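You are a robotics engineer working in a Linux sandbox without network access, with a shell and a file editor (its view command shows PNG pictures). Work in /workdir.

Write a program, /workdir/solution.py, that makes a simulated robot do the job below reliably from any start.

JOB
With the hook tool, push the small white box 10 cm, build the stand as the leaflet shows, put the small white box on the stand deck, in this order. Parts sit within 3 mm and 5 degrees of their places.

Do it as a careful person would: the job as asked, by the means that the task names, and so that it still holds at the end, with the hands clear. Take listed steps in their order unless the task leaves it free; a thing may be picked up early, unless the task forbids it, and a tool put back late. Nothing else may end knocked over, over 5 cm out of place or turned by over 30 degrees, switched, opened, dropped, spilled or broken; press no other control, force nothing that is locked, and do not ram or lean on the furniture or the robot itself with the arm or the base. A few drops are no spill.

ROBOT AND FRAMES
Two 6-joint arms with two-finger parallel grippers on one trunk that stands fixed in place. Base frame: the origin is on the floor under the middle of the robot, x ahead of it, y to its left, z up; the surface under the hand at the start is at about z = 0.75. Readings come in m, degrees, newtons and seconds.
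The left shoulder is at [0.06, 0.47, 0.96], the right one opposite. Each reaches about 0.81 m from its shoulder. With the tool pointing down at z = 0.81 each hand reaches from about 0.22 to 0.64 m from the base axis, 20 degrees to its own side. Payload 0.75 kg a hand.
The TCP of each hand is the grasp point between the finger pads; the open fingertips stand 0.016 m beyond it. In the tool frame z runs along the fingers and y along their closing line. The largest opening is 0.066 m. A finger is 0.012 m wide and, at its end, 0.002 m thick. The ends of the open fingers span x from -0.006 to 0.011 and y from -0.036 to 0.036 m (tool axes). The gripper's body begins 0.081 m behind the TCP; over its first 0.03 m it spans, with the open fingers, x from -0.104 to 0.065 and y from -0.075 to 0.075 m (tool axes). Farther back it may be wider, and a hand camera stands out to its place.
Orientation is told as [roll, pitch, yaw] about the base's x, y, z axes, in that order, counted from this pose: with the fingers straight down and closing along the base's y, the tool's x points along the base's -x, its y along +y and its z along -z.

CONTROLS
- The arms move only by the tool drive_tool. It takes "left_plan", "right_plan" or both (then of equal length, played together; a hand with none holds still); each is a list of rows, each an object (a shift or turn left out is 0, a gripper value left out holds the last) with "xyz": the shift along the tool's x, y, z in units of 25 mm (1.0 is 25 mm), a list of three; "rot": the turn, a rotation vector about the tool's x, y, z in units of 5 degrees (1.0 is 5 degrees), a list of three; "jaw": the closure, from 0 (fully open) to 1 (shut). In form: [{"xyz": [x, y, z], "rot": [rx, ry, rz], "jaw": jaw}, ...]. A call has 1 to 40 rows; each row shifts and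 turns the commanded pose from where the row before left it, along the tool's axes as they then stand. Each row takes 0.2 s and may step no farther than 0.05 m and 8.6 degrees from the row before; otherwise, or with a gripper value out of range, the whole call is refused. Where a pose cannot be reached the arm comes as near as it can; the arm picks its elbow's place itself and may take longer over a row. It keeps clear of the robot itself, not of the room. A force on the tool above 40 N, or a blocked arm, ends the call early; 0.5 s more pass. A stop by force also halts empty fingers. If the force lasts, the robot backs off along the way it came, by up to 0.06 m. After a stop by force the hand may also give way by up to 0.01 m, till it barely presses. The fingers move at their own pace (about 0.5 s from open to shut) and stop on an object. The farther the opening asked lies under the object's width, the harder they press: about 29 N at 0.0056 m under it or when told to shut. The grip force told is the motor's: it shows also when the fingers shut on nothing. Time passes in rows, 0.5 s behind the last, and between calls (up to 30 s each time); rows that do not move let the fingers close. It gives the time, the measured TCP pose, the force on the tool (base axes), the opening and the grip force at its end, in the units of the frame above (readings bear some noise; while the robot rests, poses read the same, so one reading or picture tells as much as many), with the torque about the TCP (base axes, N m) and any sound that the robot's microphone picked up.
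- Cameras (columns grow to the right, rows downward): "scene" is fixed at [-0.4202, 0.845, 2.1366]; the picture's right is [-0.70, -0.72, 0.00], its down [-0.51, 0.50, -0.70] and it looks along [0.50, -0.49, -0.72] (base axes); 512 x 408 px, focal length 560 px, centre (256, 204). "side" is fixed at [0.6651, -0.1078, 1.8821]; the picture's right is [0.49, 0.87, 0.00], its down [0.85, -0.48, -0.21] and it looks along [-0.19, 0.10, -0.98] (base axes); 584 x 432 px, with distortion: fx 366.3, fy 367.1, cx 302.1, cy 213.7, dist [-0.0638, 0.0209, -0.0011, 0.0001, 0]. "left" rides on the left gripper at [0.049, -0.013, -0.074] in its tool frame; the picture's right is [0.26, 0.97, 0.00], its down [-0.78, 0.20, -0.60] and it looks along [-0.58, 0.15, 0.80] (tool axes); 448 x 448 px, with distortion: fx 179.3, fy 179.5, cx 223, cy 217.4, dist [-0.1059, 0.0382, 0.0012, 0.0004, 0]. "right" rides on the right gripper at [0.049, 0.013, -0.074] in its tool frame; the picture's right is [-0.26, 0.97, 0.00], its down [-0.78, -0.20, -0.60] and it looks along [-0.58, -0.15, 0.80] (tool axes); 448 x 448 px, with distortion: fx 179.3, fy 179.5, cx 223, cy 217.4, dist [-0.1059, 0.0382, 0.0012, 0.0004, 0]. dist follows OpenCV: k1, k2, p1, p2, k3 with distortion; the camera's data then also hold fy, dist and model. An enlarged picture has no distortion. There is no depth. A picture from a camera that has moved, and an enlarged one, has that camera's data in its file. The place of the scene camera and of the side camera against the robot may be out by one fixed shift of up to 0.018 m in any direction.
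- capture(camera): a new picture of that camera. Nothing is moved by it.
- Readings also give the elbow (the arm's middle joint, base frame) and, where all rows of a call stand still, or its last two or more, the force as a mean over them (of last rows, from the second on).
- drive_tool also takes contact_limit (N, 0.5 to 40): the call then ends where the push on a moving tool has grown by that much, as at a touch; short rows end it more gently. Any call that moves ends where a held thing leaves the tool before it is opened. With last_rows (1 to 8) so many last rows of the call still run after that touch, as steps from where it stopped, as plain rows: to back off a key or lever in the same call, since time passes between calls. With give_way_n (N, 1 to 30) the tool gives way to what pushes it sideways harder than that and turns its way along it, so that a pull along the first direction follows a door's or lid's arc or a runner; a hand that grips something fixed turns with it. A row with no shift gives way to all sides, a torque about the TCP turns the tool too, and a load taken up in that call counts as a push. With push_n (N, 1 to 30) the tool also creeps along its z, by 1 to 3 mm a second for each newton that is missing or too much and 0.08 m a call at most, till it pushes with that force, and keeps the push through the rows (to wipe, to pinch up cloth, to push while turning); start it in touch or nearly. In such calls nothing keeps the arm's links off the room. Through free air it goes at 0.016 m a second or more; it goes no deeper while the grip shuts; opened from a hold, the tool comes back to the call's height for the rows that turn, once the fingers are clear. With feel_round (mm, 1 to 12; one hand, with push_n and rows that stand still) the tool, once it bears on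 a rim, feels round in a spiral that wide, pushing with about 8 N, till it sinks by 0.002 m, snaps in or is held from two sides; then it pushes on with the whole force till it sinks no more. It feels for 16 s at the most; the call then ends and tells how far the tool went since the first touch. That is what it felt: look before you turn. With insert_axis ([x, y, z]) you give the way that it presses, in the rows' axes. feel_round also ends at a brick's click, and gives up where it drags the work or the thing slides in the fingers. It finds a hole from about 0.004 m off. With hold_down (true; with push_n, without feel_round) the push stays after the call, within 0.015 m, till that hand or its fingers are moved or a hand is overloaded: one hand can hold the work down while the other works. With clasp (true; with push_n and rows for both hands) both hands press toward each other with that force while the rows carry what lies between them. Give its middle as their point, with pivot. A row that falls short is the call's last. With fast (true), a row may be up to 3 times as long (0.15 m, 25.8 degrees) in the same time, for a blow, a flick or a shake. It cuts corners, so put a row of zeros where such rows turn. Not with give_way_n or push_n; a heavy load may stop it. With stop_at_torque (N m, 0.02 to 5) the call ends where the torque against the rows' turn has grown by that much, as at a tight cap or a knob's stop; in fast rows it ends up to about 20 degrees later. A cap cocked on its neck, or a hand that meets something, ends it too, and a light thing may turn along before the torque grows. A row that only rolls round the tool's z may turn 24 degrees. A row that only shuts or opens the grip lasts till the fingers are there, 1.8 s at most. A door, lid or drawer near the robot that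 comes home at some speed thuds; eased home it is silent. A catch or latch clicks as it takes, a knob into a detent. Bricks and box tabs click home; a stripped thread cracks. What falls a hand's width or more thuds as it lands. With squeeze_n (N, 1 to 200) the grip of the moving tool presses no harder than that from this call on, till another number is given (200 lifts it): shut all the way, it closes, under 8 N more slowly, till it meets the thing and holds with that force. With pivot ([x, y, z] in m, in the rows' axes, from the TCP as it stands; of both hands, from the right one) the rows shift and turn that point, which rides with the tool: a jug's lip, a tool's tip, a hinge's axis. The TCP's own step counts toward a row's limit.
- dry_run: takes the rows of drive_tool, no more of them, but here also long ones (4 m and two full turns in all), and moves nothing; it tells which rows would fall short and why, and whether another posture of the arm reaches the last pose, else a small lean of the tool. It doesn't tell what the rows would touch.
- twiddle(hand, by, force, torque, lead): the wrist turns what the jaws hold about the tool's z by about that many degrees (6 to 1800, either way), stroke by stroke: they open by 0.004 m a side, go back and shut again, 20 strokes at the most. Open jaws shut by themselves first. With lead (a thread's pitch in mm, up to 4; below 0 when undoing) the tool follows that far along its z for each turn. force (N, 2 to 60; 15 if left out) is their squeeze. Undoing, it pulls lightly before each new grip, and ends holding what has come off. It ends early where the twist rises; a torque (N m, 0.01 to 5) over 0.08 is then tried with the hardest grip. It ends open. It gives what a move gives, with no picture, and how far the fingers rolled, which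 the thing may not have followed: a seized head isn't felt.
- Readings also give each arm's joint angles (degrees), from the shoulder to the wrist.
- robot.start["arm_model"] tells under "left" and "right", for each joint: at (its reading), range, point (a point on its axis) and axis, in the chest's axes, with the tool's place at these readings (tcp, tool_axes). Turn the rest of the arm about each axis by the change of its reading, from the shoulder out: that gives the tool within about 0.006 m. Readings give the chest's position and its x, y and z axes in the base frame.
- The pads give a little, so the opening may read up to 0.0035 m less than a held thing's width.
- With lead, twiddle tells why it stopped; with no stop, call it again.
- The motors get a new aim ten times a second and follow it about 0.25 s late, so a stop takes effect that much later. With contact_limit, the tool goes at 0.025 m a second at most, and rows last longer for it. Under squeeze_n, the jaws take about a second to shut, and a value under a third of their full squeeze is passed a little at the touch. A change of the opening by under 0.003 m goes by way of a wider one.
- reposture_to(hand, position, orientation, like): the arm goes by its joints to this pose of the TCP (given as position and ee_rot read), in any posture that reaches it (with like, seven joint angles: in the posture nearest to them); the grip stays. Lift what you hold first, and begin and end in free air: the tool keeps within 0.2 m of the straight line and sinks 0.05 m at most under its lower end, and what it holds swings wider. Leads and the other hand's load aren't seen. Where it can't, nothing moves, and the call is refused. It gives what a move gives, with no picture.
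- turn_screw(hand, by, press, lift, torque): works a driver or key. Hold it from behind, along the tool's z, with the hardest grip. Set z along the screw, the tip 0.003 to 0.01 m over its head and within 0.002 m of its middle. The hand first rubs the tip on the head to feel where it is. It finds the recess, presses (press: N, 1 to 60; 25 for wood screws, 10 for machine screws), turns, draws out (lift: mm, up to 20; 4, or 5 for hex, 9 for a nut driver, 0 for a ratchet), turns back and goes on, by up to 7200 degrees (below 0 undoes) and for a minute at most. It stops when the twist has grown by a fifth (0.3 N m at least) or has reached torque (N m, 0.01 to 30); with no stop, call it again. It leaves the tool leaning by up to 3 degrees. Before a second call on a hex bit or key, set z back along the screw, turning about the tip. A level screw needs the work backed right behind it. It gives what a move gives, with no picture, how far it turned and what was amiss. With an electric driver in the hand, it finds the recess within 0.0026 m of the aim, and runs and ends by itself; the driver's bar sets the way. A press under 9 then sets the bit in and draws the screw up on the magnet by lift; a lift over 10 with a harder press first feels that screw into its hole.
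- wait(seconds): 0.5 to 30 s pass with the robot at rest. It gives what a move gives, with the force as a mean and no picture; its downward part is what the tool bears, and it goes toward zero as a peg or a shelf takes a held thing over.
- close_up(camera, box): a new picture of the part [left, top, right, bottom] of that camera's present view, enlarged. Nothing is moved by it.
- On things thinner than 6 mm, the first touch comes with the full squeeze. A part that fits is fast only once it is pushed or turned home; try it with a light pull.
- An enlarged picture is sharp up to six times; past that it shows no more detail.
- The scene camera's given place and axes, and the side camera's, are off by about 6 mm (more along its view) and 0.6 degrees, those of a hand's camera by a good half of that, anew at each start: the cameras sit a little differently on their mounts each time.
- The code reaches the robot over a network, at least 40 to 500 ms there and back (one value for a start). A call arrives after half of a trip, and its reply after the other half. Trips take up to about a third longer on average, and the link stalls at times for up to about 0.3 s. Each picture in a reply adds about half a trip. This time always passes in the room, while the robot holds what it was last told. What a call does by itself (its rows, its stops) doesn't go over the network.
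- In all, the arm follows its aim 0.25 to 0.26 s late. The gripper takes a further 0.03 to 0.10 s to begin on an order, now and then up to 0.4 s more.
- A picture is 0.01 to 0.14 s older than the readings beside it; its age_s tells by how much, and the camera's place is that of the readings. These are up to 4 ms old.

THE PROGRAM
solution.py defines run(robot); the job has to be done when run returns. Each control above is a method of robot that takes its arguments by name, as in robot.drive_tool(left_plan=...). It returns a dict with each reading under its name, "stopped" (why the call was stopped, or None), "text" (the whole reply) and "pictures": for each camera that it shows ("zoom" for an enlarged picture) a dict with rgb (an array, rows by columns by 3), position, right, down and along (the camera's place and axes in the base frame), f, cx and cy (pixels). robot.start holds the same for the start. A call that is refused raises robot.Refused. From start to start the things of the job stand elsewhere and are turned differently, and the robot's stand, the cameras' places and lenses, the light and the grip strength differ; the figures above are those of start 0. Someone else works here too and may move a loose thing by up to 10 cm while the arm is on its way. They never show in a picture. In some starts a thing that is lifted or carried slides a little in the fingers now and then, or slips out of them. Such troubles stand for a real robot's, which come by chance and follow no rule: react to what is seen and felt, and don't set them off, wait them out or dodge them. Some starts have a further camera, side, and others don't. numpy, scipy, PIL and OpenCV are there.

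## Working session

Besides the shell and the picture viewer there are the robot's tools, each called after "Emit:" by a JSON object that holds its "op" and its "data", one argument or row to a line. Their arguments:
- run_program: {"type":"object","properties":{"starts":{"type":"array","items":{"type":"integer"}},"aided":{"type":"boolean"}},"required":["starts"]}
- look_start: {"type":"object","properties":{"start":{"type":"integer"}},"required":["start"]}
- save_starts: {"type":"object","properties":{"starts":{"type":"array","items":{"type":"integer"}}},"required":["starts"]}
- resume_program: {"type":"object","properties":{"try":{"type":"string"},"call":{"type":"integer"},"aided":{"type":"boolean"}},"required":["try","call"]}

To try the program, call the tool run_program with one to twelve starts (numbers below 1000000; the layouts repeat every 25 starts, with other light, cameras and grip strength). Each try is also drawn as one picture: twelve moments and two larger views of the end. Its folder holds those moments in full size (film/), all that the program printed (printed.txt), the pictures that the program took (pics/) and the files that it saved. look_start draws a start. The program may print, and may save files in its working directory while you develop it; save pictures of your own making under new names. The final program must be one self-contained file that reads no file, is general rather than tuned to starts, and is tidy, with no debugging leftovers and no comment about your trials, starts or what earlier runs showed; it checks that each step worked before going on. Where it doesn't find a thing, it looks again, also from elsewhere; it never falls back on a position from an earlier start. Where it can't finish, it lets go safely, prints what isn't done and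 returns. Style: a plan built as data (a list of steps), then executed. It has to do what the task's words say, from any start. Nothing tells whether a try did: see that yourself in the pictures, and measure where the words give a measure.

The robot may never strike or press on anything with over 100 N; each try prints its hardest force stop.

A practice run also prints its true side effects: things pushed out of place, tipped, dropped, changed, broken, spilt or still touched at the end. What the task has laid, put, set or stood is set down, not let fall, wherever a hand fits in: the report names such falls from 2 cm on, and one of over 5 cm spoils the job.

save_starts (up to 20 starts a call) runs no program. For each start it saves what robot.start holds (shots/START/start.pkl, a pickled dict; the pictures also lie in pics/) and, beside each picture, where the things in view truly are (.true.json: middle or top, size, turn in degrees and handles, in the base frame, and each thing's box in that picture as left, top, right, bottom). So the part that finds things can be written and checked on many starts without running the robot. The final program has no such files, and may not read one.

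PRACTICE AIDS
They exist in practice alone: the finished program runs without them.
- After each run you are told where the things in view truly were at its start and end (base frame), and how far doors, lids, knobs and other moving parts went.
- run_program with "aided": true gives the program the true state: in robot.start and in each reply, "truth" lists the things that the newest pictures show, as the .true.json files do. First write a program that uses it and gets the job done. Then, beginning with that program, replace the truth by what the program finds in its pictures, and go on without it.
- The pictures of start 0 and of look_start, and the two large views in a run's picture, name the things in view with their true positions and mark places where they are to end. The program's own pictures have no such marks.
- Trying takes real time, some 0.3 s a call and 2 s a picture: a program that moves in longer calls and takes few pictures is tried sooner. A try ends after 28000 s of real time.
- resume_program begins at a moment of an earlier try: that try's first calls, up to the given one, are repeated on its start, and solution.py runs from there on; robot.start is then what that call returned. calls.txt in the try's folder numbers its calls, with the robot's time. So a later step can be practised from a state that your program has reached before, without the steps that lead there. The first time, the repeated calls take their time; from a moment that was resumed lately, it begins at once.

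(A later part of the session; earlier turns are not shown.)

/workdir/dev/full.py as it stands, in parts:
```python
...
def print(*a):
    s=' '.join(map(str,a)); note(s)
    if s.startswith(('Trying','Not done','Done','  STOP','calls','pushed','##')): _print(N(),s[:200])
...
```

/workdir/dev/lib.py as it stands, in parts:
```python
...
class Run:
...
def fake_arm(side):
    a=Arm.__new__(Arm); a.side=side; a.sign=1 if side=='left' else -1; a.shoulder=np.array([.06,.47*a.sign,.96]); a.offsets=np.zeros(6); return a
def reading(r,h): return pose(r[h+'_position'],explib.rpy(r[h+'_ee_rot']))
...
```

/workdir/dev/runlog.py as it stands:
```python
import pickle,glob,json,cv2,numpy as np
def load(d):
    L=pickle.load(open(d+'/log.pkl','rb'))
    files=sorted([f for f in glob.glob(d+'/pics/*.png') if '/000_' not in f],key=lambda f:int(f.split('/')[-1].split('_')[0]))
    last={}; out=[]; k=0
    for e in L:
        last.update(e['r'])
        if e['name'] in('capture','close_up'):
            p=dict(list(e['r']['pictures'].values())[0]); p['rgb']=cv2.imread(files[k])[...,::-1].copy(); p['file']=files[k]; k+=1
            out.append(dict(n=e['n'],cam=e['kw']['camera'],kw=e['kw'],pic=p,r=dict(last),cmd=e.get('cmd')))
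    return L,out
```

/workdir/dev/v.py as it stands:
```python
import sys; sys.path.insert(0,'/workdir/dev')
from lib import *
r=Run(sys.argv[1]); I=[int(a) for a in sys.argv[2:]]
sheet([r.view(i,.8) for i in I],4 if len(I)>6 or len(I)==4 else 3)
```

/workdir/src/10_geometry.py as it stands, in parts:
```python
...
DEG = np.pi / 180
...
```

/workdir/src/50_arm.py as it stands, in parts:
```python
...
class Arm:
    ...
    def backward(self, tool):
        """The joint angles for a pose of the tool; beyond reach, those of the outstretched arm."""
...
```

View /tmp/a.png

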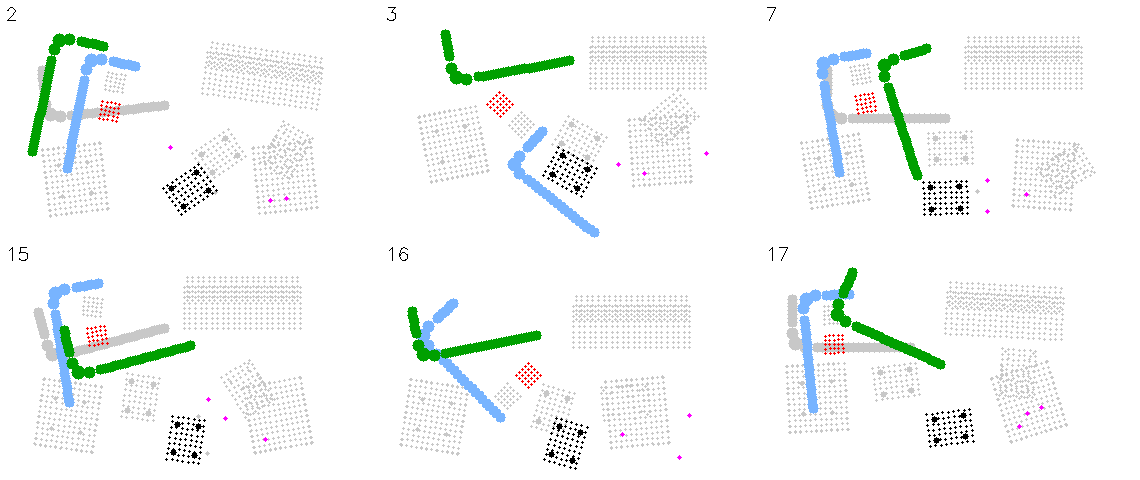

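Emit:
{"op": "run_program", "data": {
  "starts": [27,28,37,32,36,40,42,46],
  "aided": true
}}

```text
start 27: the program ran to its end; ended at 3025 s after 1621 calls; force stops 0; side effects: none; picture: runs/017_start27/film.png
truly, at the start (base frame, m): hook tool middle [0.683, 0.312, 0.771], turned -84.0 degrees; small white box middle [0.705, 0.267, 0.784], turned -101.0 degrees; stand base middle [0.446, -0.104, 0.764], turned -56.0 degrees; stand deck middle [0.463, -0.345, 0.782], turned -30.0 degrees; stand leg middle [0.408, 0.468, 0.794], turned -83.0 degrees; stand leg middle [0.419, 0.365, 0.794], turned -83.0 degrees; stand leg middle [0.298, 0.456, 0.794], turned -83.0 degrees; stand leg middle [0.31, 0.352, 0.794], turned -83.0 degrees; red marker post middle [0.285, -0.286, 0.787], turned -84.0 degrees; green marker post middle [0.313, -0.092, 0.776], turned 10.0 degrees; blue marker post middle [0.29, -0.346, 0.774], turned -6.0 degrees; stand deck top [0.46, -0.349, 0.774], turned -30.0 degrees; deck tray middle [0.365, -0.339, 0.758], turned -84.0 degrees
truly, at the end (base frame, m): hook tool middle [0.628, 0.403, 0.771], turned 157.0 degrees; small white box middle [0.604, 0.286, 0.784], turned -101.0 degrees; stand base middle [0.302, -0.005, 0.764], turned -63.0 degrees; stand deck middle [0.299, 0.005, 0.857], turned 119.0 degrees; stand leg middle [0.292, -0.069, 0.802], turned 64.0 degrees; stand leg middle [0.36, -0.034, 0.802], turned -10.0 degrees; stand leg middle [0.313, 0.058, 0.802], turned 92.0 degrees; stand leg middle [0.245, 0.024, 0.802], turned 125.0 degrees; red marker post middle [0.285, -0.286, 0.787], turned -84.0 degrees; green marker post middle [0.329, -0.183, 0.776], turned -65.0 degrees; blue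 marker post middle [0.29, -0.346, 0.774], turned -6.0 degrees; stand deck top [0.303, 0.006, 0.849], turned 119.0 degrees; leg tray middle [0.359, 0.41, 0.76], turned -83.0 degrees; deck tray middle [0.365, -0.339, 0.758], turned -84.0 degrees; table scale tare button middle [0.444, 0.62, 0.769], slid to -0.0 (shut 0.0, open 0.002); table scale middle [0.53, 0.675, 0.759], turned -90.0 degrees
truly, parts that move: table scale tare button slides from 0 (shut) to 2 (open) mm: -0 at the start, -0 to -0 on the way, -0 at the end; test lamp switch turns from -7 (shut) to 7 (open) degrees: 7 at the start, 7 to 7 on the way, 7 at the end
173 pushed 105.4
228 Trying to draw the base within reach: the base isn't seen where it was.
642 Trying to put the deck on the legs: the deck doesn't go on.
832 Trying to put the deck on the legs: the deck doesn't go on.
1020 Trying to put the deck on the legs: the deck doesn't go on.
1219 Trying to put the deck on the legs: the deck doesn't go on.
1415 Trying to put the deck on the legs: the deck doesn't go on.
1614 Trying to put the deck on the legs: the deck doesn't go on.
1621 Not done: put the deck on the legs; press the red post on its pin; press the green post on its pin; press the blue post on its pin; see that the deck still sits; put the box on the deck; put the hook 
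1621 calls 1621 pics 324 clock 3024.9 cpu 443

start 28: the program ran to its end; ended at 1454 s after 786 calls; force stops 1, the hardest at 40 N; side effects: none; picture: runs/017_start28/film.png
truly, at the start (base frame, m): hook tool middle [0.828, 0.224, 0.771], turned -80.0 degrees; small white box middle [0.554, 0.174, 0.784], turned 46.0 degrees; stand base middle [0.497, -0.034, 0.764], turned 61.0 degrees; stand deck middle [0.577, -0.356, 0.78], turned 129.0 degrees; stand leg middle [0.53, 0.477, 0.794], turned -79.0 degrees; stand leg middle [0.549, 0.375, 0.794], turned -79.0 degrees; stand leg middle [0.422, 0.457, 0.794], turned -79.0 degrees; stand leg middle [0.441, 0.354, 0.794], turned -79.0 degrees; red marker post middle [0.381, -0.267, 0.787], turned -86.0 degrees; green marker post middle [0.414, -0.172, 0.776], turned 179.0 degrees; blue marker post middle [0.451, -0.489, 0.77], turned -102.0 degrees; stand deck top [0.579, -0.353, 0.771], turned 129.0 degrees; deck tray middle [0.461, -0.322, 0.758], turned -86.0 degrees; leg tray middle [0.485, 0.416, 0.76], turned -79.0 degrees
truly, at the end (base frame, m): hook tool middle [0.819, 0.226, 0.771], turned -77.0 degrees; small white box middle [0.392, -0.021, 0.875], turned 32.0 degrees; stand base middle [0.395, -0.025, 0.764], turned 33.0 degrees; stand deck middle [0.395, -0.025, 0.849], turned -148.0 degrees; stand leg middle [0.418, 0.035, 0.802], turned -136.0 degrees; stand leg middle [0.331, -0.021, 0.802], turned -122.0 degrees; stand leg middle [0.372, -0.085, 0.802], turned -18.0 degrees; stand leg middle [0.459, -0.029, 0.802], turned 116.0 degrees; red marker post middle [0.484, -0.028, 0.874], turned 171.0 degrees; green marker post middle [0.359, -0.107, 0.868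], turned 134.0 degrees; blue marker post middle [0.305, -0.023, 0.862], turned -146.0 degrees; stand deck top [0.392, -0.022, 0.841], turned -148.0 degrees; leg tray middle [0.485, 0.416, 0.76], turned -79.0 degrees; deck tray middle [0.461, -0.322, 0.758], turned -86.0 degrees; table scale tare button middle [0.544, 0.62, 0.769], slid to -0.0 (shut 0.0, open 0.002)
truly, parts that move: table scale tare button slides from 0 (shut) to 2 (open) mm: -0 at the start, -0 to -0 on the way, -0 at the end; test lamp switch turns from -7 (shut) to 7 (open) degrees: 7 at the start, 7 to 7 on the way, 7 at the end
199 pushed 104.2
251 Trying to draw the base within reach: the base isn't seen where it was.
273   STOP 273 stopped in row 7 (right hand): the force on the tool passed its limit at 40 N (the readings are from after the stop); the commanded pose is now the measured one
274 Trying to draw the base within reach: the right arm was stopped: stopped in row 7 (right hand): the force on the tool passed its limit at 40 N (the readings are from after the stop); the commanded pos
493 Trying to press leg 3 into the base: the leg has come loose again.
786 Done.
786 calls 786 pics 178 clock 1454.4 cpu 237

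start 37: the program ran to its end; ended at 1002 s after 513 calls; force stops 0; side effects: none; picture: runs/017_start37/film.png
truly, at the start (base frame, m): hook tool middle [0.718, 0.279, 0.771], turned -85.0 degrees; small white box middle [0.691, 0.42, 0.784], turned -83.0 degrees; stand base middle [0.42, -0.045, 0.764], turned 124.0 degrees; stand deck middle [0.428, -0.239, 0.78], turned -167.0 degrees; stand leg middle [0.445, 0.458, 0.794], turned -100.0 degrees; stand leg middle [0.427, 0.356, 0.794], turned -100.0 degrees; stand leg middle [0.337, 0.478, 0.794], turned -100.0 degrees; stand leg middle [0.318, 0.376, 0.794], turned -100.0 degrees; red marker post middle [0.29, -0.27, 0.787], turned -90.0 degrees; green marker post middle [0.303, -0.36, 0.78], turned -100.0 degrees; blue marker post middle [0.277, -0.197, 0.758], turned 140.0 degrees; stand deck top [0.427, -0.236, 0.771], turned -167.0 degrees; deck tray middle [0.365, -0.33, 0.758], turned -90.0 degrees; leg tray middle [0.382, 0.417, 0.76], turned -100.0 degrees; box stand leaflet middle [0.702, -0.257, 0.883], turned -103.0 degrees
truly, at the end (base frame, m): hook tool middle [0.736, 0.298, 0.771], turned -96.0 degrees; small white box middle [0.583, 0.414, 0.784], turned -86.0 degrees; stand base middle [0.31, -0.004, 0.764], turned 124.0 degrees; stand deck middle [0.31, -0.004, 0.849], turned 124.0 degrees; stand leg middle [0.249, 0.017, 0.802], turned -110.0 degrees; stand leg middle [0.371, -0.026, 0.802], turned 68.0 degrees; stand leg middle [0.312, 0.06, 0.802], turned 98.0 degrees; stand leg middle [0.308, -0.069, 0.802], turned -51.0 degrees; red marker post middle [0.309, -0.094, 0.874], turned 139.0 degrees; green marker post middle [0.227, 0.029, 0.868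], turned 69.0 degrees; blue marker post middle [0.277, -0.197, 0.758], turned 140.0 degrees; stand deck top [0.313, -0.002, 0.841], turned 124.0 degrees; leg tray middle [0.382, 0.417, 0.76], turned -100.0 degrees; deck tray middle [0.366, -0.329, 0.758], turned -90.0 degrees; table scale tare button middle [0.444, 0.62, 0.769], slid to -0.0 (shut 0.0, open 0.002); table scale middle [0.53, 0.675, 0.759], turned -90.0 degrees
truly, parts that move: table scale tare button slides from 0 (shut) to 2 (open) mm: -0 at the start, -0 to -0 on the way, -0 at the end; test lamp switch turns from -7 (shut) to 7 (open) degrees: 7 at the start, 7 to 7 on the way, 7 at the end
163 pushed 103.9
506 Trying to press the blue post on its pin: no hand can reach the blue post.
507 Trying to press the blue post on its pin: no hand can reach the blue post.
508 Trying to press the blue post on its pin: no hand can reach the blue post.
509 Trying to press the blue post on its pin: no hand can reach the blue post.
510 Trying to press the blue post on its pin: no hand can reach the blue post.
511 Trying to press the blue post on its pin: no hand can reach the blue post.
513 Not done: press the blue post on its pin; see that the deck still sits; put the box on the deck; put the hook back
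513 calls 513 pics 125 clock 1001.6 cpu 142

start 32: the program ran to its end; ended at 1190 s after 670 calls; force stops 0; side effects: none; picture: runs/017_start32/film.png
truly, at the start (base frame, m): hook tool middle [0.66, 0.228, 0.771], turned -90.0 degrees; small white box middle [0.734, 0.319, 0.784], turned -80.0 degrees; stand base middle [0.47, -0.002, 0.764], turned -88.0 degrees; stand deck middle [0.393, -0.416, 0.78], turned -60.0 degrees; stand leg middle [0.435, 0.469, 0.794], turned -81.0 degrees; stand leg middle [0.451, 0.367, 0.794], turned -81.0 degrees; stand leg middle [0.326, 0.453, 0.794], turned -81.0 degrees; stand leg middle [0.342, 0.35, 0.794], turned -81.0 degrees; red marker post middle [0.304, -0.272, 0.787], turned -94.0 degrees; green marker post middle [0.316, -0.097, 0.776], turned -11.0 degrees; blue marker post middle [0.243, -0.135, 0.77], turned 6.0 degrees; stand deck top [0.389, -0.418, 0.772], turned -60.0 degrees; leg tray middle [0.388, 0.41, 0.76], turned -81.0 degrees; deck tray middle [0.375, -0.336, 0.758], turned -94.0 degrees; box stand leaflet middle [0.705, -0.246, 0.883], turned -86.0 degrees
truly, at the end (base frame, m): hook tool middle [0.639, 0.121, 0.771], turned -167.0 degrees; small white box middle [0.631, 0.301, 0.784], turned -80.0 degrees; stand base middle [0.314, 0.009, 0.764], turned -66.0 degrees; stand deck middle [0.313, 0.009, 0.849], turned 113.0 degrees; stand leg middle [0.369, -0.024, 0.802], turned 72.0 degrees; stand leg middle [0.258, 0.041, 0.802], turned -178.0 degrees; stand leg middle [0.3, -0.054, 0.802], turned -1.0 degrees; stand leg middle [0.327, 0.072, 0.802], turned 150.0 degrees; red marker post middle [0.297, -0.079, 0.874], turned -145.0 degrees; green marker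 post middle [0.238, 0.057, 0.868], turned 14.0 degrees; blue marker post middle [0.243, -0.135, 0.77], turned 6.0 degrees; stand deck top [0.317, 0.01, 0.841], turned 113.0 degrees; leg tray middle [0.388, 0.41, 0.76], turned -81.0 degrees; deck tray middle [0.375, -0.337, 0.758], turned -94.0 degrees; table scale tare button middle [0.444, 0.62, 0.769], slid to -0.0 (shut 0.0, open 0.002); table scale middle [0.53, 0.675, 0.759], turned -90.0 degrees
truly, parts that move: table scale tare button slides from 0 (shut) to 2 (open) mm: -0 at the start, -0 to -0 on the way, -0 at the end
164 pushed 105.3
652 Trying to press the blue post on its pin: the right arm was stopped: out of reach.
653 Trying to press the blue post on its pin: reposture_to was refused: it found no way there; nothing moved.
654 Trying to press the blue post on its pin: reposture_to was refused: it found no way there; nothing moved.
655 Trying to press the blue post on its pin: reposture_to was refused: it found no way there; nothing moved.
658 Trying to press the blue post on its pin: reposture_to was refused: it found no way there; nothing moved.
663 Trying to press the blue post on its pin: reposture_to was refused: it found no way there; nothing moved.
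665 Not done: press the blue post on its pin; see that the deck still sits; put the box on the deck; put the hook back
665 calls 665 pics 149 clock 1189.9 cpu 187

start 36: the program ran to its end; ended at 2023 s after 957 calls; force stops 0; side effects: none; picture: runs/017_start36/film.png
truly, at the start (base frame, m): hook tool middle [0.72, 0.246, 0.771], turned -77.0 degrees; small white box middle [0.406, 0.204, 0.784], turned -106.0 degrees; stand base middle [0.42, -0.005, 0.764], turned -78.0 degrees; stand deck middle [0.514, -0.379, 0.777], turned -29.0 degrees; stand leg middle [0.433, 0.463, 0.794], turned -87.0 degrees; stand leg middle [0.439, 0.359, 0.794], turned -87.0 degrees; stand leg middle [0.323, 0.456, 0.794], turned -87.0 degrees; stand leg middle [0.329, 0.352, 0.794], turned -87.0 degrees; red marker post middle [0.285, -0.31, 0.787], turned -84.0 degrees; green marker post middle [0.376, -0.244, 0.776], turned -7.0 degrees; blue marker post middle [0.376, -0.186, 0.77], turned 165.0 degrees; stand deck top [0.511, -0.382, 0.769], turned -29.0 degrees; leg tray middle [0.381, 0.408, 0.76], turned -87.0 degrees; deck tray middle [0.367, -0.361, 0.758], turned -84.0 degrees; table scale tare button middle [0.444, 0.62, 0.769], slid to -0.0 (shut 0.0, open 0.002); box stand leaflet middle [0.746, -0.238, 0.883], turned -89.0 degrees
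truly, at the end (base frame, m): hook tool middle [0.722, 0.248, 0.771], turned -76.0 degrees; small white box middle [0.328, 0.031, 0.875], turned -140.0 degrees; stand base middle [0.325, 0.026, 0.764], turned -50.0 degrees; stand deck middle [0.324, 0.026, 0.849], turned 130.0 degrees; stand leg middle [0.32, 0.09, 0.802], turned -137.0 degrees; stand leg middle [0.262, 0.041, 0.802], turned -152.0 degrees; stand leg middle [0.329, -0.039, 0.802], turned 102.0 degrees; stand leg middle [0.387, 0.011, 0.802], turned 163.0 degrees; red marker post middle [0.334, -0.063, 0.874], turned 165.0 degrees; green marker post middle [0.238, 0.05, 0.868], turned 118.0 degrees; blue marker post middle [0.314, 0.115, 0.862], turned -6.0 degrees; stand deck top [0.327, 0.029, 0.841], turned 130.0 degrees; leg tray middle [0.381, 0.408, 0.76], turned -87.0 degrees; deck tray middle [0.367, -0.361, 0.758], turned -84.0 degrees; table scale tare button middle [0.444, 0.62, 0.769], slid to -0.0 (shut 0.0, open 0.002); table scale middle [0.53, 0.675, 0.759], turned -90.0 degrees
truly, parts that move: table scale tare button slides from 0 (shut) to 2 (open) mm: -0 at the start, -0 to -0 on the way, -0 at the end; test lamp switch turns from -7 (shut) to 7 (open) degrees: 7 at the start, 7 to 7 on the way, 7 at the end; tracker power switch turns from -7 (shut) to 7 (open) degrees: -7 at the start, -7 to -7 on the way, -7 at the end; log key slides from 0 (shut) to 5 (open) mm: -0 at the start, -0 to -0 on the way, -0 at the end
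181 Trying to find the things: the leaflet is nowhere to be seen.
265 Trying to find the things: the leaflet is nowhere to be seen.
341   STOP 341 stopped (left hand): the arm was blocked; the commanded pose is now the measured one
344   STOP 344 stopped (left hand): the arm was blocked; the commanded pose is now the measured one
346   STOP 346 stopped (left hand): the arm was blocked; the commanded pose is now the measured one
348   STOP 348 stopped (left hand): the arm was blocked; the commanded pose is now the measured one
348 Trying to push the box with the hook: the left hand doesn't get to its place.
364 pushed 124.8
758 Trying to press the blue post on its pin: the blue post doesn't click.
782 Trying to press the blue post on its pin: reposture_to was refused: it found no way there; nothing moved.
956 Done.
956 calls 956 pics 227 clock 2022.8 cpu 329

start 40: the program ran to its end; ended at 1483 s after 793 calls; force stops 0; side effects: none; picture: runs/017_start40/film.png
truly, at the start (base frame, m): hook tool middle [0.711, 0.318, 0.771], turned -75.0 degrees; small white box middle [0.761, 0.348, 0.784], turned -96.0 degrees; stand base middle [0.438, 0.177, 0.764], turned -8.0 degrees; stand deck middle [0.469, -0.206, 0.78], turned -148.0 degrees; stand leg middle [0.435, 0.479, 0.794], turned -98.0 degrees; stand leg middle [0.42, 0.376, 0.794], turned -98.0 degrees; stand leg middle [0.326, 0.494, 0.794], turned -98.0 degrees; stand leg middle [0.311, 0.391, 0.794], turned -98.0 degrees; red marker post middle [0.289, -0.268, 0.787], turned -80.0 degrees; green marker post middle [0.369, -0.029, 0.776], turned 82.0 degrees; blue marker post middle [0.236, -0.063, 0.77], turned -149.0 degrees; stand deck top [0.466, -0.202, 0.772], turned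 -148.0 degrees; leg tray middle [0.373, 0.435, 0.76], turned -98.0 degrees; deck tray middle [0.374, -0.314, 0.758], turned -80.0 degrees; box stand leaflet middle [0.73, -0.208, 0.883], turned -83.0 degrees
truly, at the end (base frame, m): hook tool middle [0.711, 0.318, 0.771], turned -75.0 degrees; small white box middle [0.325, 0.03, 0.875], turned -180.0 degrees; stand base middle [0.322, 0.027, 0.764], turned 0.0 degrees; stand deck middle [0.323, 0.027, 0.849], turned 180.0 degrees; stand leg middle [0.374, -0.011, 0.802], turned 116.0 degrees; stand leg middle [0.27, -0.011, 0.802], turned 154.0 degrees; stand leg middle [0.27, 0.065, 0.802], turned 96.0 degrees; stand leg middle [0.374, 0.065, 0.802], turned 125.0 degrees; red marker post middle [0.397, -0.023, 0.874], turned -173.0 degrees; green marker post middle [0.249, -0.023, 0.868], turned -69.0 degrees; blue marker post middle [0.249, 0.077, 0.862], turned 166.0 degrees; stand deck top [0.323, 0.031, 0.841], turned 180.0 degrees; leg tray middle [0.373, 0.435, 0.76], turned -98.0 degrees; deck tray middle [0.374, -0.314, 0.758], turned -80.0 degrees; table scale tare button middle [0.444, 0.67, 0.769], slid to -0.0 (shut 0.0, open 0.002)
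truly, parts that move: table scale tare button slides from 0 (shut) to 2 (open) mm: -0 at the start, -0 to -0 on the way, -0 at the end; test lamp switch turns from -7 (shut) to 7 (open) degrees: 7 at the start, 7 to 7 on the way, 7 at the end; tracker power switch turns from -7 (shut) to 7 (open) degrees: -7 at the start, -7 to -7 on the way, -7 at the end; mailer box lid turns from 0 (shut) to 125 (open) degrees: -0 at the start, -0 to -0 on the way, -0 at the end
248 pushed 107.8
301   STOP 301 stopped (right hand): the arm was blocked (hand on the robot's body); the commanded pose is now the measured one
301 Trying to draw the base within reach: the right arm was stopped: out of reach.
793 Done.
793 calls 793 pics 185 clock 1483.0 cpu 259

start 42: the program ran to its end; ended at 1339 s after 665 calls; force stops 3, the hardest at 40 N; side effects: none; picture: runs/017_start42/film.png
truly, at the start (base frame, m): hook tool middle [0.701, 0.354, 0.771], turned -90.0 degrees; small white box middle [0.732, 0.417, 0.784], turned -88.0 degrees; stand base middle [0.494, 0.192, 0.764], turned 97.0 degrees; stand deck middle [0.524, -0.243, 0.78], turned -4.0 degrees; stand leg middle [0.489, 0.528, 0.794], turned -87.0 degrees; stand leg middle [0.494, 0.424, 0.794], turned -87.0 degrees; stand leg middle [0.379, 0.523, 0.794], turned -87.0 degrees; stand leg middle [0.384, 0.419, 0.794], turned -87.0 degrees; red marker post middle [0.333, -0.247, 0.787], turned -73.0 degrees; green marker post middle [0.403, -0.325, 0.78], turned -55.0 degrees; blue marker post middle [0.379, -0.276, 0.774], turned 55.0 degrees; stand deck top [0.522, -0.247, 0.772], turned -4.0 degrees; leg tray middle [0.436, 0.474, 0.76], turned -87.0 degrees; deck tray middle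 [0.422, -0.282, 0.758], turned -73.0 degrees; table scale tare button middle [0.494, 0.67, 0.769], slid to -0.0 (shut 0.0, open 0.002)
truly, at the end (base frame, m): hook tool middle [0.701, 0.356, 0.771], turned -89.0 degrees; small white box middle [0.363, 0.008, 0.875], turned -99.0 degrees; stand base middle [0.359, 0.011, 0.764], turned 81.0 degrees; stand deck middle [0.359, 0.01, 0.849], turned 81.0 degrees; stand leg middle [0.405, 0.056, 0.802], turned -157.0 degrees; stand leg middle [0.33, 0.068, 0.802], turned -141.0 degrees; stand leg middle [0.314, -0.035, 0.802], turned 98.0 degrees; stand leg middle [0.389, -0.047, 0.802], turned 96.0 degrees; red marker post middle [0.298, -0.055, 0.874], turned 98.0 degrees; green marker post middle [0.321, 0.091, 0.868], turned -126.0 degrees; blue marker post middle [0.42, 0.075, 0.862], turned -13.0 degrees; stand deck top [0.363, 0.009, 0.841], turned 81.0 degrees; leg tray middle [0.436, 0.474, 0.76], turned -87.0 degrees; deck tray middle [0.422, -0.282, 0.758], turned -73.0 degrees; table scale tare button middle [0.494, 0.67, 0.769], slid to -0.0 (shut 0.0, open 0.002)
truly, parts that move: table scale tare button slides from 0 (shut) to 2 (open) mm: -0 at the start, -0 to -0 on the way, -0 at the end; test lamp switch turns from -7 (shut) to 7 (open) degrees: 7 at the start, 7 to 7 on the way, 7 at the end
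164   STOP 164 stopped in row 6 (left hand): the force on the tool passed its limit at 40 N (the readings are from after the stop); the commanded pose is now the measured one
165 Trying to push the box with the hook: the left arm was stopped: stopped in row 6 (left hand): the force on the tool passed its limit at 40 N (the readings are from after the stop); the commanded pose 
172   STOP 172 stopped in row 2 (left hand): the force on the tool passed its limit at 40 N (the readings are from after the stop); the commanded pose is now the measured one
173 Trying to push the box with the hook: the left arm was stopped: stopped in row 2 (left hand): the force on the tool passed its limit at 40 N (the readings are from after the stop); the commanded pose 
176   STOP 176 stopped in row 4 (left hand): the force on the tool passed its limit at 40 N (the readings are from after the stop); the commanded pose is now the measured one
177 Trying to push the box with the hook: the left arm was stopped: stopped in row 4 (left hand): the force on the tool passed its limit at 40 N (the readings are from after the stop); the commanded pose 
192 pushed 104.9
665 Done.
665 calls 665 pics 158 clock 1338.6 cpu 189

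start 46: the program ran to its end; ended at 1093 s after 600 calls; force stops 0; side effects: none; picture: runs/017_start46/film.png
truly, at the start (base frame, m): hook tool middle [0.692, 0.278, 0.771], turned -78.0 degrees; small white box middle [0.715, 0.405, 0.784], turned -85.0 degrees; stand base middle [0.407, 0.092, 0.764], turned 96.0 degrees; stand deck middle [0.54, -0.175, 0.773], turned -82.0 degrees; stand leg middle [0.428, 0.441, 0.794], turned -92.0 degrees; stand leg middle [0.425, 0.338, 0.794], turned -92.0 degrees; stand leg middle [0.318, 0.444, 0.794], turned -92.0 degrees; stand leg middle [0.315, 0.34, 0.794], turned -92.0 degrees; red marker post middle [0.295, -0.284, 0.787], turned -90.0 degrees; green marker post middle [0.354, -0.155, 0.776], turned -45.0 degrees; blue marker post middle [0.354, -0.304, 0.774], turned 30.0 degrees; stand deck top [0.536, -0.176, 0.765], turned -82.0 degrees; leg tray middle [0.371, 0.391, 0.76], turned -92.0 degrees; deck tray middle [0.37, -0.344, 0.758], turned -90.0 degrees; table scale tare button middle [0.444, 0.62, 0.769], slid to -0.0 (shut 0.0, open 0.002)
truly, at the end (base frame, m): hook tool middle [0.691, 0.278, 0.771], turned -78.0 degrees; small white box middle [0.334, 0.006, 0.875], turned -99.0 degrees; stand base middle [0.337, 0.006, 0.764], turned 81.0 degrees; stand deck middle [0.337, 0.006, 0.849], turned -100.0 degrees; stand leg middle [0.308, 0.064, 0.802], turned 155.0 degrees; stand leg middle [0.291, -0.039, 0.802], turned 168.0 degrees; stand leg middle [0.383, 0.051, 0.802], turned 93.0 degrees; stand leg middle [0.366, -0.051, 0.802], turned 138.0 degrees; red marker post middle [0.399, 0.07, 0.874], turned 36.0 degrees; green marker post middle [0.373, -0.075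, 0.868], turned -99.0 degrees; blue marker post middle [0.275, -0.058, 0.862], turned 171.0 degrees; leg tray middle [0.371, 0.391, 0.76], turned -92.0 degrees; deck tray middle [0.369, -0.345, 0.758], turned -90.0 degrees; table scale tare button middle [0.444, 0.62, 0.769], slid to -0.0 (shut 0.0, open 0.002); table scale middle [0.53, 0.675, 0.759], turned -90.0 degrees
truly, parts that move: table scale tare button slides from 0 (shut) to 2 (open) mm: -0 at the start, -0 to -0 on the way, -0 at the end; test lamp switch turns from -7 (shut) to 7 (open) degrees: 7 at the start, 7 to 7 on the way, 7 at the end
162 pushed 104.9
600 Done.
600 calls 600 pics 144 clock 1092.7 cpu 162
```

```bash
cd /workdir; cat > dev/n.sh <<'EOF'
# n.sh run from to
awk -v a=$2 -v b=$3 '$1>=a && $1<=b' /workdir/runs/$1/notes.txt | grep -v "took\|q0.00 s0.00" | cut -c1-${4:-140}
EOF
bash dev/n.sh 017_start27 435 530; python - <<'EOF'
import sys; sys.path.insert(0,'/workdir/dev')
from lib import *
r=Run('017_start27')
for k in range(470,500):
    c=r.calls[k]
    if c['name']!='close_up' and ('right_plan' in c['kw'] or c['kw'].get('hand')=='right' or c['name']=='wait'): print(k+1,c['name'][:5],c['arms']['right']['tool'][:3,3]*1e3,c['arms']['right']['aim'][:3,3]*1e3,c['r']['right_ft_force'])
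EOF
```

```text
437 p103 hold r deck q0.84 w9.5 [1.9 1.1 -3.8 2.4 75.2 2.9] err[1.9 -5.3 11.3] y117 t1
438 p104 sight r base q0.07 s0.33 NO at [299.8 -5.7 749.8] [-0.1 0.0 118.7] d[-2.7 -2.8 0.0] 
441 p105 sight l base q0.79 s0.60 ok at [302.3 -3.5 749.2] [-0.1 -0.1 117.6] d[-0.2 -0.5 -0.6] err[0.3 1.5 0.7] y-63 t0
448 p106 sight r base q0.31 s0.16 NO at [303.1 -3.4 749.6] [-0.1 -0.1 117.6] d[0.8 0.1 0.4] 
451 p107 sight l base q0.59 s0.28 ok at [302.4 -3.7 749.7] [-0.1 -0.0 117.5] d[0.0 -0.2 0.5] err[0.3 1.3 1.1] y-63 t0
454 p108 hold r deck q0.62 w9.5 [-5.6 0.6 -2.0 -2.1 -5.3 0.9] err[3.6 -7.7 0.4] y120 t8
464 settle 5 nudges, miss [1.4 0.1 -0.0 0.1 0.2 0.4]
469 p109 sight r base q0.30 s0.17 NO at [303.0 -3.4 749.8] [-0.1 -0.0 117.6] d[0.6 0.3 0.1] 
472 p110 sight l base q0.56 s0.28 ok at [302.5 -3.6 749.8] [-0.1 -0.0 117.6] d[0.1 0.1 0.2] err[0.5 1.4 1.3] y-63 t0
475 p111 hold r deck q0.81 w9.5 [1.4 -0.1 1.3 0.8 2.1 -1.8] err[3.1 -6.2 1.4] y118 t3
483 settle 4 nudges, miss [-0.6 0.4 0.4 -0.0 0.1 0.3]
488 p112 sight r base q0.33 s0.17 NO at [303.0 -3.7 749.9] [-0.1 -0.0 117.5] d[0.5 -0.1 0.0] 
491 p113 sight l base q0.56 s0.28 ok at [302.4 -3.5 750.0] [-0.1 -0.1 117.7] d[-0.1 0.1 0.2] err[0.4 1.4 1.5] y-63 t0
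494 p114 hold r deck q0.69 w9.5 [0.7 -0.0 0.4 -0.0 0.8 -1.3] err[3.1 -6.3 1.3] y118 t1
502 settle 4 nudges, miss [-1.4 -0.4 0.0 0.2 0.0 0.8]
507 p115 sight r base q0.30 s0.17 NO at [303.4 -3.8 749.9] [-0.1 -0.0 117.5] d[0.9 -0.3 -0.1] 
510 p116 sight l base q0.58 s0.29 ok at [302.2 -3.6 750.3] [-0.1 -0.1 117.7] d[-0.2 -0.0 0.3] err[0.2 1.4 1.8] y-63 t0
513 p117 hold r deck q0.81 w9.5 [0.5 0.2 -0.1 0.1 0.8 0.0] err[2.5 -6.2 0.6] y118 t1
523 settle 5 nudges, miss [-2.0 0.1 0.2 -0.1 -0.1 0.4]
528 p118 sight r base q0.31 s0.18 NO at [303.1 -4.6 750.1] [-0.1 -0.0 117.3] d[0.9 -1.0 -0.2] 
476 repos [254.67 -32.45 863.64] [270.53 -32.77 873.58] [-10.5, -10.3, 11.6]
477 wait [254.85 -32.24 863.63] [270.53 -32.77 873.58] [-10.6, -10.6, 11.4]
478 repos [254.86 -32.24 863.73] [269.34 -31.64 886.31] [1.0, 0.1, -3.6]
479 wait [254.97 -32.14 863.63] [269.34 -31.64 886.31] [3.0, 1.9, -4.1]
480 repos [255.08 -32.14 863.63] [269.03 -31.83 886.06] [1.9, 2.0, -3.9]
481 wait [255.10 -32.14 863.63] [269.03 -31.83 886.06] [3.5, 1.1, -3.0]
482 repos [255.30 -31.83 863.83] [269.08 -31.79 886.12] [5.7, 3.4, -3.1]
483 wait [255.30 -31.83 863.84] [269.08 -31.79 886.12] [5.3, 3.9, -3.8]
484 drive [255.97 -30.35 863.19] [269.44 -31.56 864.77] [-12.9, -15.0, 18.6]
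485 drive [255.56 -32.03 864.73] [267.97 -32.64 891.35] [10.7, 11.3, -9.5]
486 repos [255.48 -32.13 864.84] [268.56 -32.18 889.83] [7.4, 6.5, -7.1]
487 wait [255.38 -32.24 864.84] [268.56 -32.18 889.83] [6.8, 6.3, -7.1]
495 repos [255.53 -32.68 863.79] [271.89 -33.05 874.59] [-12.0, -9.3, 10.6]
496 wait [255.71 -32.47 863.69] [271.89 -33.05 874.59] [-11.5, -9.7, 10.9]
497 repos [255.72 -32.37 863.78] [271.24 -31.51 888.02] [-3.5, -3.2, -4.2]
498 wait [255.74 -32.47 863.88] [271.24 -31.51 888.02] [-2.3, -2.2, -2.7]
499 repos [255.85 -32.37 863.79] [270.72 -32.14 887.38] [6.1, 4.9, -6.4]
500 wait [255.86 -32.37 863.88] [270.72 -32.14 887.38] [5.8, 4.1, -5.6]
```

```bash
cd /workdir; bash dev/n.sh 017_start27 410 436;  python dev/v.py 017_start27 101 102 103 108 111 113
```

```text
410   TEXT 410 heard: snap
410 press 4 dz 0.9 clicked True
411 press 2 dz 0.1 clicked True
411 release leg at [312.0 60.6 764.5] [0.0 0.1 177.4] w16.7
415 p98 sight l base q0.80 s0.49 ok at [302.5 -3.0 749.8] [-0.1 0.0 117.6] d[0.0 0.3 0.2] err[0.5 2.0 1.2] y-63 t0
416 p99 sight l leg q0.70 s0.88 ok at [310.2 62.9 762.9] [-2.1 -1.8 177.4] d[-1.9 2.0 -1.9] err[-1.7 3.5 -1.0] y92 t0
416 sits leg True dz 1.0 xy 2.9
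416 == put the deck on the legs (840 s)
421 p100 sight r deck q0.83 s1.00 ok at [465.7 -341.6 765.8] [-3.5 5.3 -28.9] d[-0.2 0.0 0.2] err[4.4 3.5 -0.3] y-30 t6
421 take deck r7 leeway 28
425 p101 sight r deck q0.85 s0.83 ok at [466.3 -342.1 765.1] [-3.6 5.1 -28.9] d[0.6 -0.5 -0.7] err[5.0 3.1 -0.9] y-30 t6
431 settle 2 nudges, miss [0.3 -0.5 -0.5 0.0 0.1 -0.1]
434 p102 hold r deck q0.80 w9.5 [0.4 0.1 0.1 -0.1 0.1 -0.4] err[4.5 3.7 -0.8] y-30 t6
```

View /tmp/a.png

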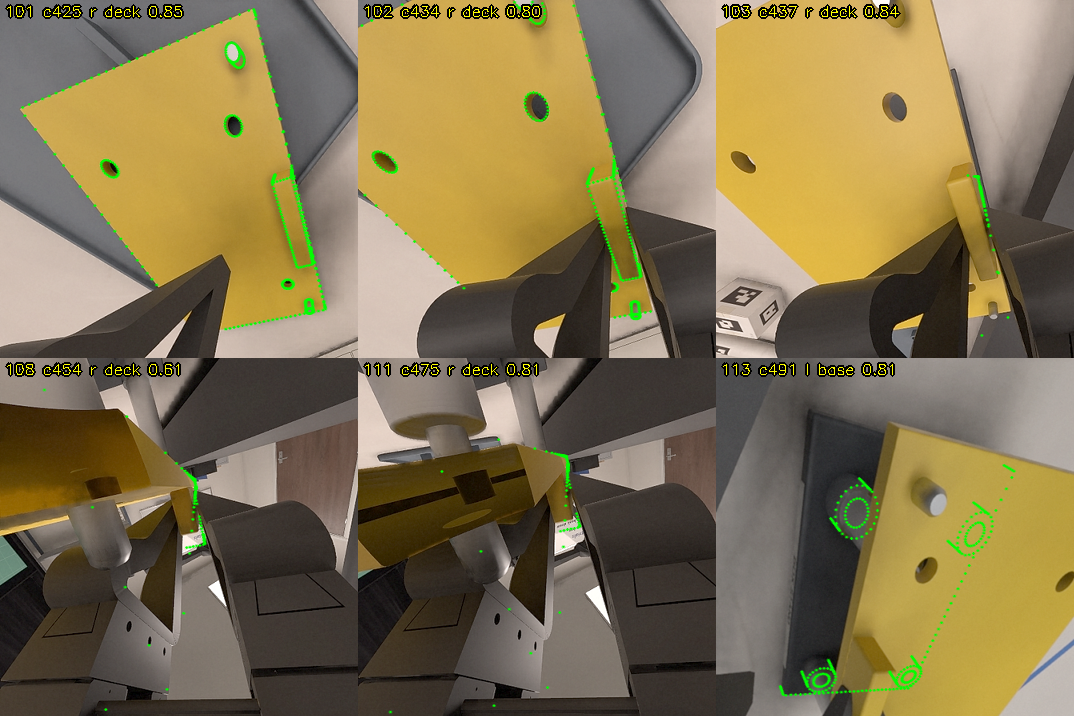

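```bash
cd /workdir; cat > dev/c.py <<'EOF'
import sys; sys.path.insert(0,'/workdir/dev')
from lib import *
r=Run(sys.argv[1]); h={'l':'left','r':'right'}[sys.argv[2]]; a=fake_arm(h); I=lambda v:np.round(v).astype(int)
for k in range(int(sys.argv[3])-1,int(sys.argv[4])):
    c=r.calls[k]
    if h+'_plan' in c['kw'] or c['kw'].get('hand')==h:
        A=c['arms'][h]; print(k+1,c['name'][:5],len(c['kw'].get(h+'_plan',[])),np.round(A['tool'][:3,3]*1e3,1).tolist(),'aim-read',I((A['aim']-reading(c['r'],h))[:3,3]*1e3),'F',I(c['r'][h+'_ft_force']),'q',I(a.backward(reading(c['r'],h))/DEG),'w%.1f'%(c['r'][h+'_grip_width']*1e3))
EOF
bash dev/n.sh 017_start28 218 296 125; python dev/c.py 017_start28 r 258 276; bash dev/n.sh 017_start28 470 512 125;python dev/c.py 017_start28 l 484 493
```

```text
221 p59 sight r base q0.93 s1.00 ok at [497.6 -41.5 750.3] [0.1 0.1 59.9] d[-0.2 -0.7 0.3] err[0.6 -7.5 1.8] y61 t0
221 take base r54 leeway 21
225 p60 sight r base q0.82 s0.96 ok at [497.8 -40.7 750.5] [0.1 0.1 60.0] d[0.2 0.8 0.2] err[0.9 -6.7 2.0] y61 t0
229 settle 1 nudges, miss [0.1 -0.1 -0.8 0.2 -0.2 0.3]
231 release base at [399.0 -5.8 751.9] [-0.7 -0.7 58.8] w21.4
237 p61 sight r base q0.20 s1.00 NO at [401.5 -4.0 752.1] [-0.7 -0.7 57.9] d[2.5 1.8 0.2] 
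240 p62 sight r base q0.20 s1.00 NO at [401.9 -3.3 751.9] [-0.7 -0.7 57.7] d[2.9 2.5 0.0] 
243 p63 seek base at [398.7 -5.8]: 1
246 p64 sight r base q0.90 s1.00 ok at [405.0 -34.8 750.2] [0.1 0.2 29.6] d[0.0 0.2 0.6] err[1.1 -4.8 1.7] y30 t0
247 p65 sight r base q0.90 s1.00 ok at [405.0 -34.8 750.3] [0.2 0.2 29.5] d[-0.0 0.0 0.1] err[1.1 -4.8 1.8] y30 t0
247 take base r60 leeway 26
251 p66 sight r base q0.04 s0.87 NO at [410.9 -41.8 750.3] [0.2 0.2 30.8] d[5.9 -7.0 -0.0] 
251 Trying to draw the base within reach: the base isn't seen where it was.
260 p69 seek base at [405.1 -34.8]: 1
263 p70 sight r base q0.91 s1.00 ok at [389.0 -95.9 750.4] [-0.1 0.1 25.1] d[-0.1 -0.2 0.8] err[0.1 -5.8 1.9] y26 t0
263 take base r169 leeway 12
267 p71 sight r base q0.87 s0.55 ok at [389.2 -95.6 750.2] [-0.1 0.2 25.2] d[0.2 0.2 -0.3] err[0.3 -5.6 1.7] y26 t0
271 settle 1 nudges, miss [-0.6 0.1 -0.6 -0.1 -0.1 0.2]
273   STOP 273 stopped in row 7 (right hand): the force on the tool passed its limit at 40 N (the readings are from after the
274 Trying to draw the base within reach: the right arm was stopped: stopped in row 7 (right hand): the force on the tool pas
274 release base at [392.0 -80.1 749.2] [0.0 0.5 23.7] w20.9
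280 p72 sight r base q0.92 s1.00 ok at [394.2 -84.7 750.0] [-0.1 0.3 27.1] d[2.3 -4.6 0.8] err[0.3 -5.7 1.5] y28 t0
280 take base r169 leeway 14
284 p73 sight r base q0.87 s0.55 ok at [394.6 -84.7 750.3] [-0.1 0.3 27.2] d[0.3 -0.0 0.3] err[0.6 -5.7 1.8] y28 t0
288 settle 1 nudges, miss [-1.0 0.2 -0.6 -0.1 -0.1 -0.2]
290 release base at [395.1 -29.2 750.2] [-1.0 0.6 26.9] w21.2
296 p74 sight r base q0.30 s1.00 NO at [396.0 -32.7 750.2] [-1.0 0.6 28.6] d[0.9 -3.4 -0.1] 
258 drive 9 [413.6, -106.2, 1008.3] aim-read [-1 -2 23] F [16 15  2] q [ 42  27  63  12  84 -70] w66.1
259 repos 0 [413.6, -106.3, 1008.4] aim-read [-1 -2 23] F [12 12  1] q [ 42  27  63  12  83 -70] w66.1
261 drive 15 [361.4, -113.6, 931.9] aim-read [-1  2 19] F [12 14  0] q [52 15 96 -3 52  3] w66.1
262 repos 0 [360.9, -113.5, 932.1] aim-read [ 0  2 19] F [11 13 -1] q [52 15 96 -3 52  3] w66.1
264 drive 2 [360.8, -113.4, 932.2] aim-read [ 0  2 19] F [10 12 -1] q [52 15 96 -3 52  3] w66.1
265 drive 9 [410.8, -57.2, 822.8] aim-read [5 3 8] F [-9 -9  4] q [ 49  34  91  12  31 -28] w66.1
266 repos 0 [411.1, -57.0, 822.9] aim-read [5 3 8] F [-8 -8  5] q [ 49  34  91  12  31 -28] w66.1
268 drive 2 [412.3, -57.8, 822.7] aim-read [4 4 8] F [-8 -9  4] q [ 49  34  91  12  31 -27] w45.0
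269 drive 10 [418.6, -41.8, 785.8] aim-read [3 6 7] F [-10 -12   6] q [ 49  41  87  12  28 -27] w45.0
270 repos 0 [419.7, -40.4, 781.6] aim-read [4 5 8] F [-10 -11   6] q [ 49  41  86  12  28 -27] w45.0
272 drive 5 [420.0, -39.3, 781.7] aim-read [4 4 8] F [-12 -13   6] q [ 49  42  86  13  28 -28] w21.2
273 drive 15 [424.1, -25.3, 780.7] aim-read [-12  71   7] F [15 20 -4] q [ 50  44  81  10  30 -23] w20.9
274 repos 0 [424.1, -25.2, 780.5] aim-read [0 0 0] F [-1 -1  6] q [ 50  44  82  11  30 -23] w20.9
275 drive 2 [423.8, -24.9, 780.7] aim-read [0 0 0] F [-1 -3  0] q [ 50  44  82  11  30 -23] w44.8
276 drive 11 [416.2, -42.1, 820.8] aim-read [ 5  3 26] F [11 13 -8] q [ 50  36  87  10  32 -23] w44.8
476 settle 4 nudges, miss [0.6 0.3 1.1 -0.0 0.0 0.1]
481 p110 sight l base q0.86 s0.55 ok at [396.7 -31.0 750.0] [0.1 -0.1 31.5] d[-0.0 -0.3 0.1] err[0.7 -5.0 1.5] y32 t0
482 p111 hold l leg q0.80 w16.6 [0.0 -0.0 -0.2 0.2 2.7 -0.0] err[1.3 -5.8 0.3] y-122 t3
486 settle 2 nudges, miss [0.2 0.2 -1.1 0.0 -0.2 -0.1]
489   TEXT 489 heard: snap
489 press 4 dz 1.4 clicked True
490   TEXT 490 heard: pop
490 press 2 dz 0.4 clicked False
490 release leg at [419.0 30.4 766.1] [0.2 0.8 -43.3] w16.6
493 Trying to press leg 3 into the base: the leg has come loose again.
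496 p112 sight l leg q0.80 s0.89 ok at [415.8 29.8 764.9] [-2.4 2.6 -43.1] d[-3.2 -0.7 -1.1] err[0.2 -5.3 -1.0] y-121 t0
496 take leg l0 leeway 23
500 p113 sight l leg q0.75 s0.93 ok at [417.3 32.3 765.8] [0.1 3.2 -43.8] d[1.4 2.5 0.9] err[0.8 -4.2 -0.2] y-121 t0
504 settle 1 nudges, miss [-0.2 0.2 0.1 0.2 0.1 0.1]
507 p114 hold l leg q0.83 w16.6 [-0.7 0.1 -0.1 0.3 -2.9 -0.0] err[2.0 -5.3 0.4] y-121 t0
510 p115 hold l leg q0.79 w16.6 [0.0 -0.0 -0.0 0.1 -0.0 0.0] err[1.6 -5.2 0.6] y-136 t0
511 p116 sight l base q0.88 s0.72 ok at [395.3 -30.1 749.3] [0.2 -0.1 32.0] d[-1.5 0.9 -0.8] err[0.3 -5.2 0.7] y33 t0
485 repos 0 [420.8, 27.4, 831.6] aim-read [ 3 -6 30] F [ 15 -18  -6] q [-51  43  68   3  58  -3] w16.6
487 drive 7 [421.5, 28.0, 826.8] aim-read [ 1 -2  4] F [1 0 5] q [-51  44  69   3  57  -3] w16.6
488 drive 9 [421.7, 27.7, 819.1] aim-read [ 0 -2  4] F [ 3 -3  6] q [-51  44  69   3  56  -3] w16.6
489 drive 3 [421.1, 28.3, 818.3] aim-read [-1 -2  5] F [ 5 -4  3] q [-51  44  69   3  56  -3] w16.6
490 drive 3 [419.9, 29.1, 818.7] aim-read [ 4 -4 15] F [-7  9 -1] q [-51  44  69   3  57  -3] w16.6
491 drive 2 [419.6, 28.7, 818.9] aim-read [ 4 -4 15] F [-7  8 -1] q [-51  44  69   3  57  -3] w35.5
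492 drive 11 [413.9, 35.7, 862.0] aim-read [ 2 -5 29] F [ 12 -16  -6] q [-51  39  70   3  62  -3] w35.5
493 drive 2 [413.7, 36.0, 862.4] aim-read [ 2 -5 28] F [  9 -10  -5] q [-51  39  70   3  62  -3] w66.1
```

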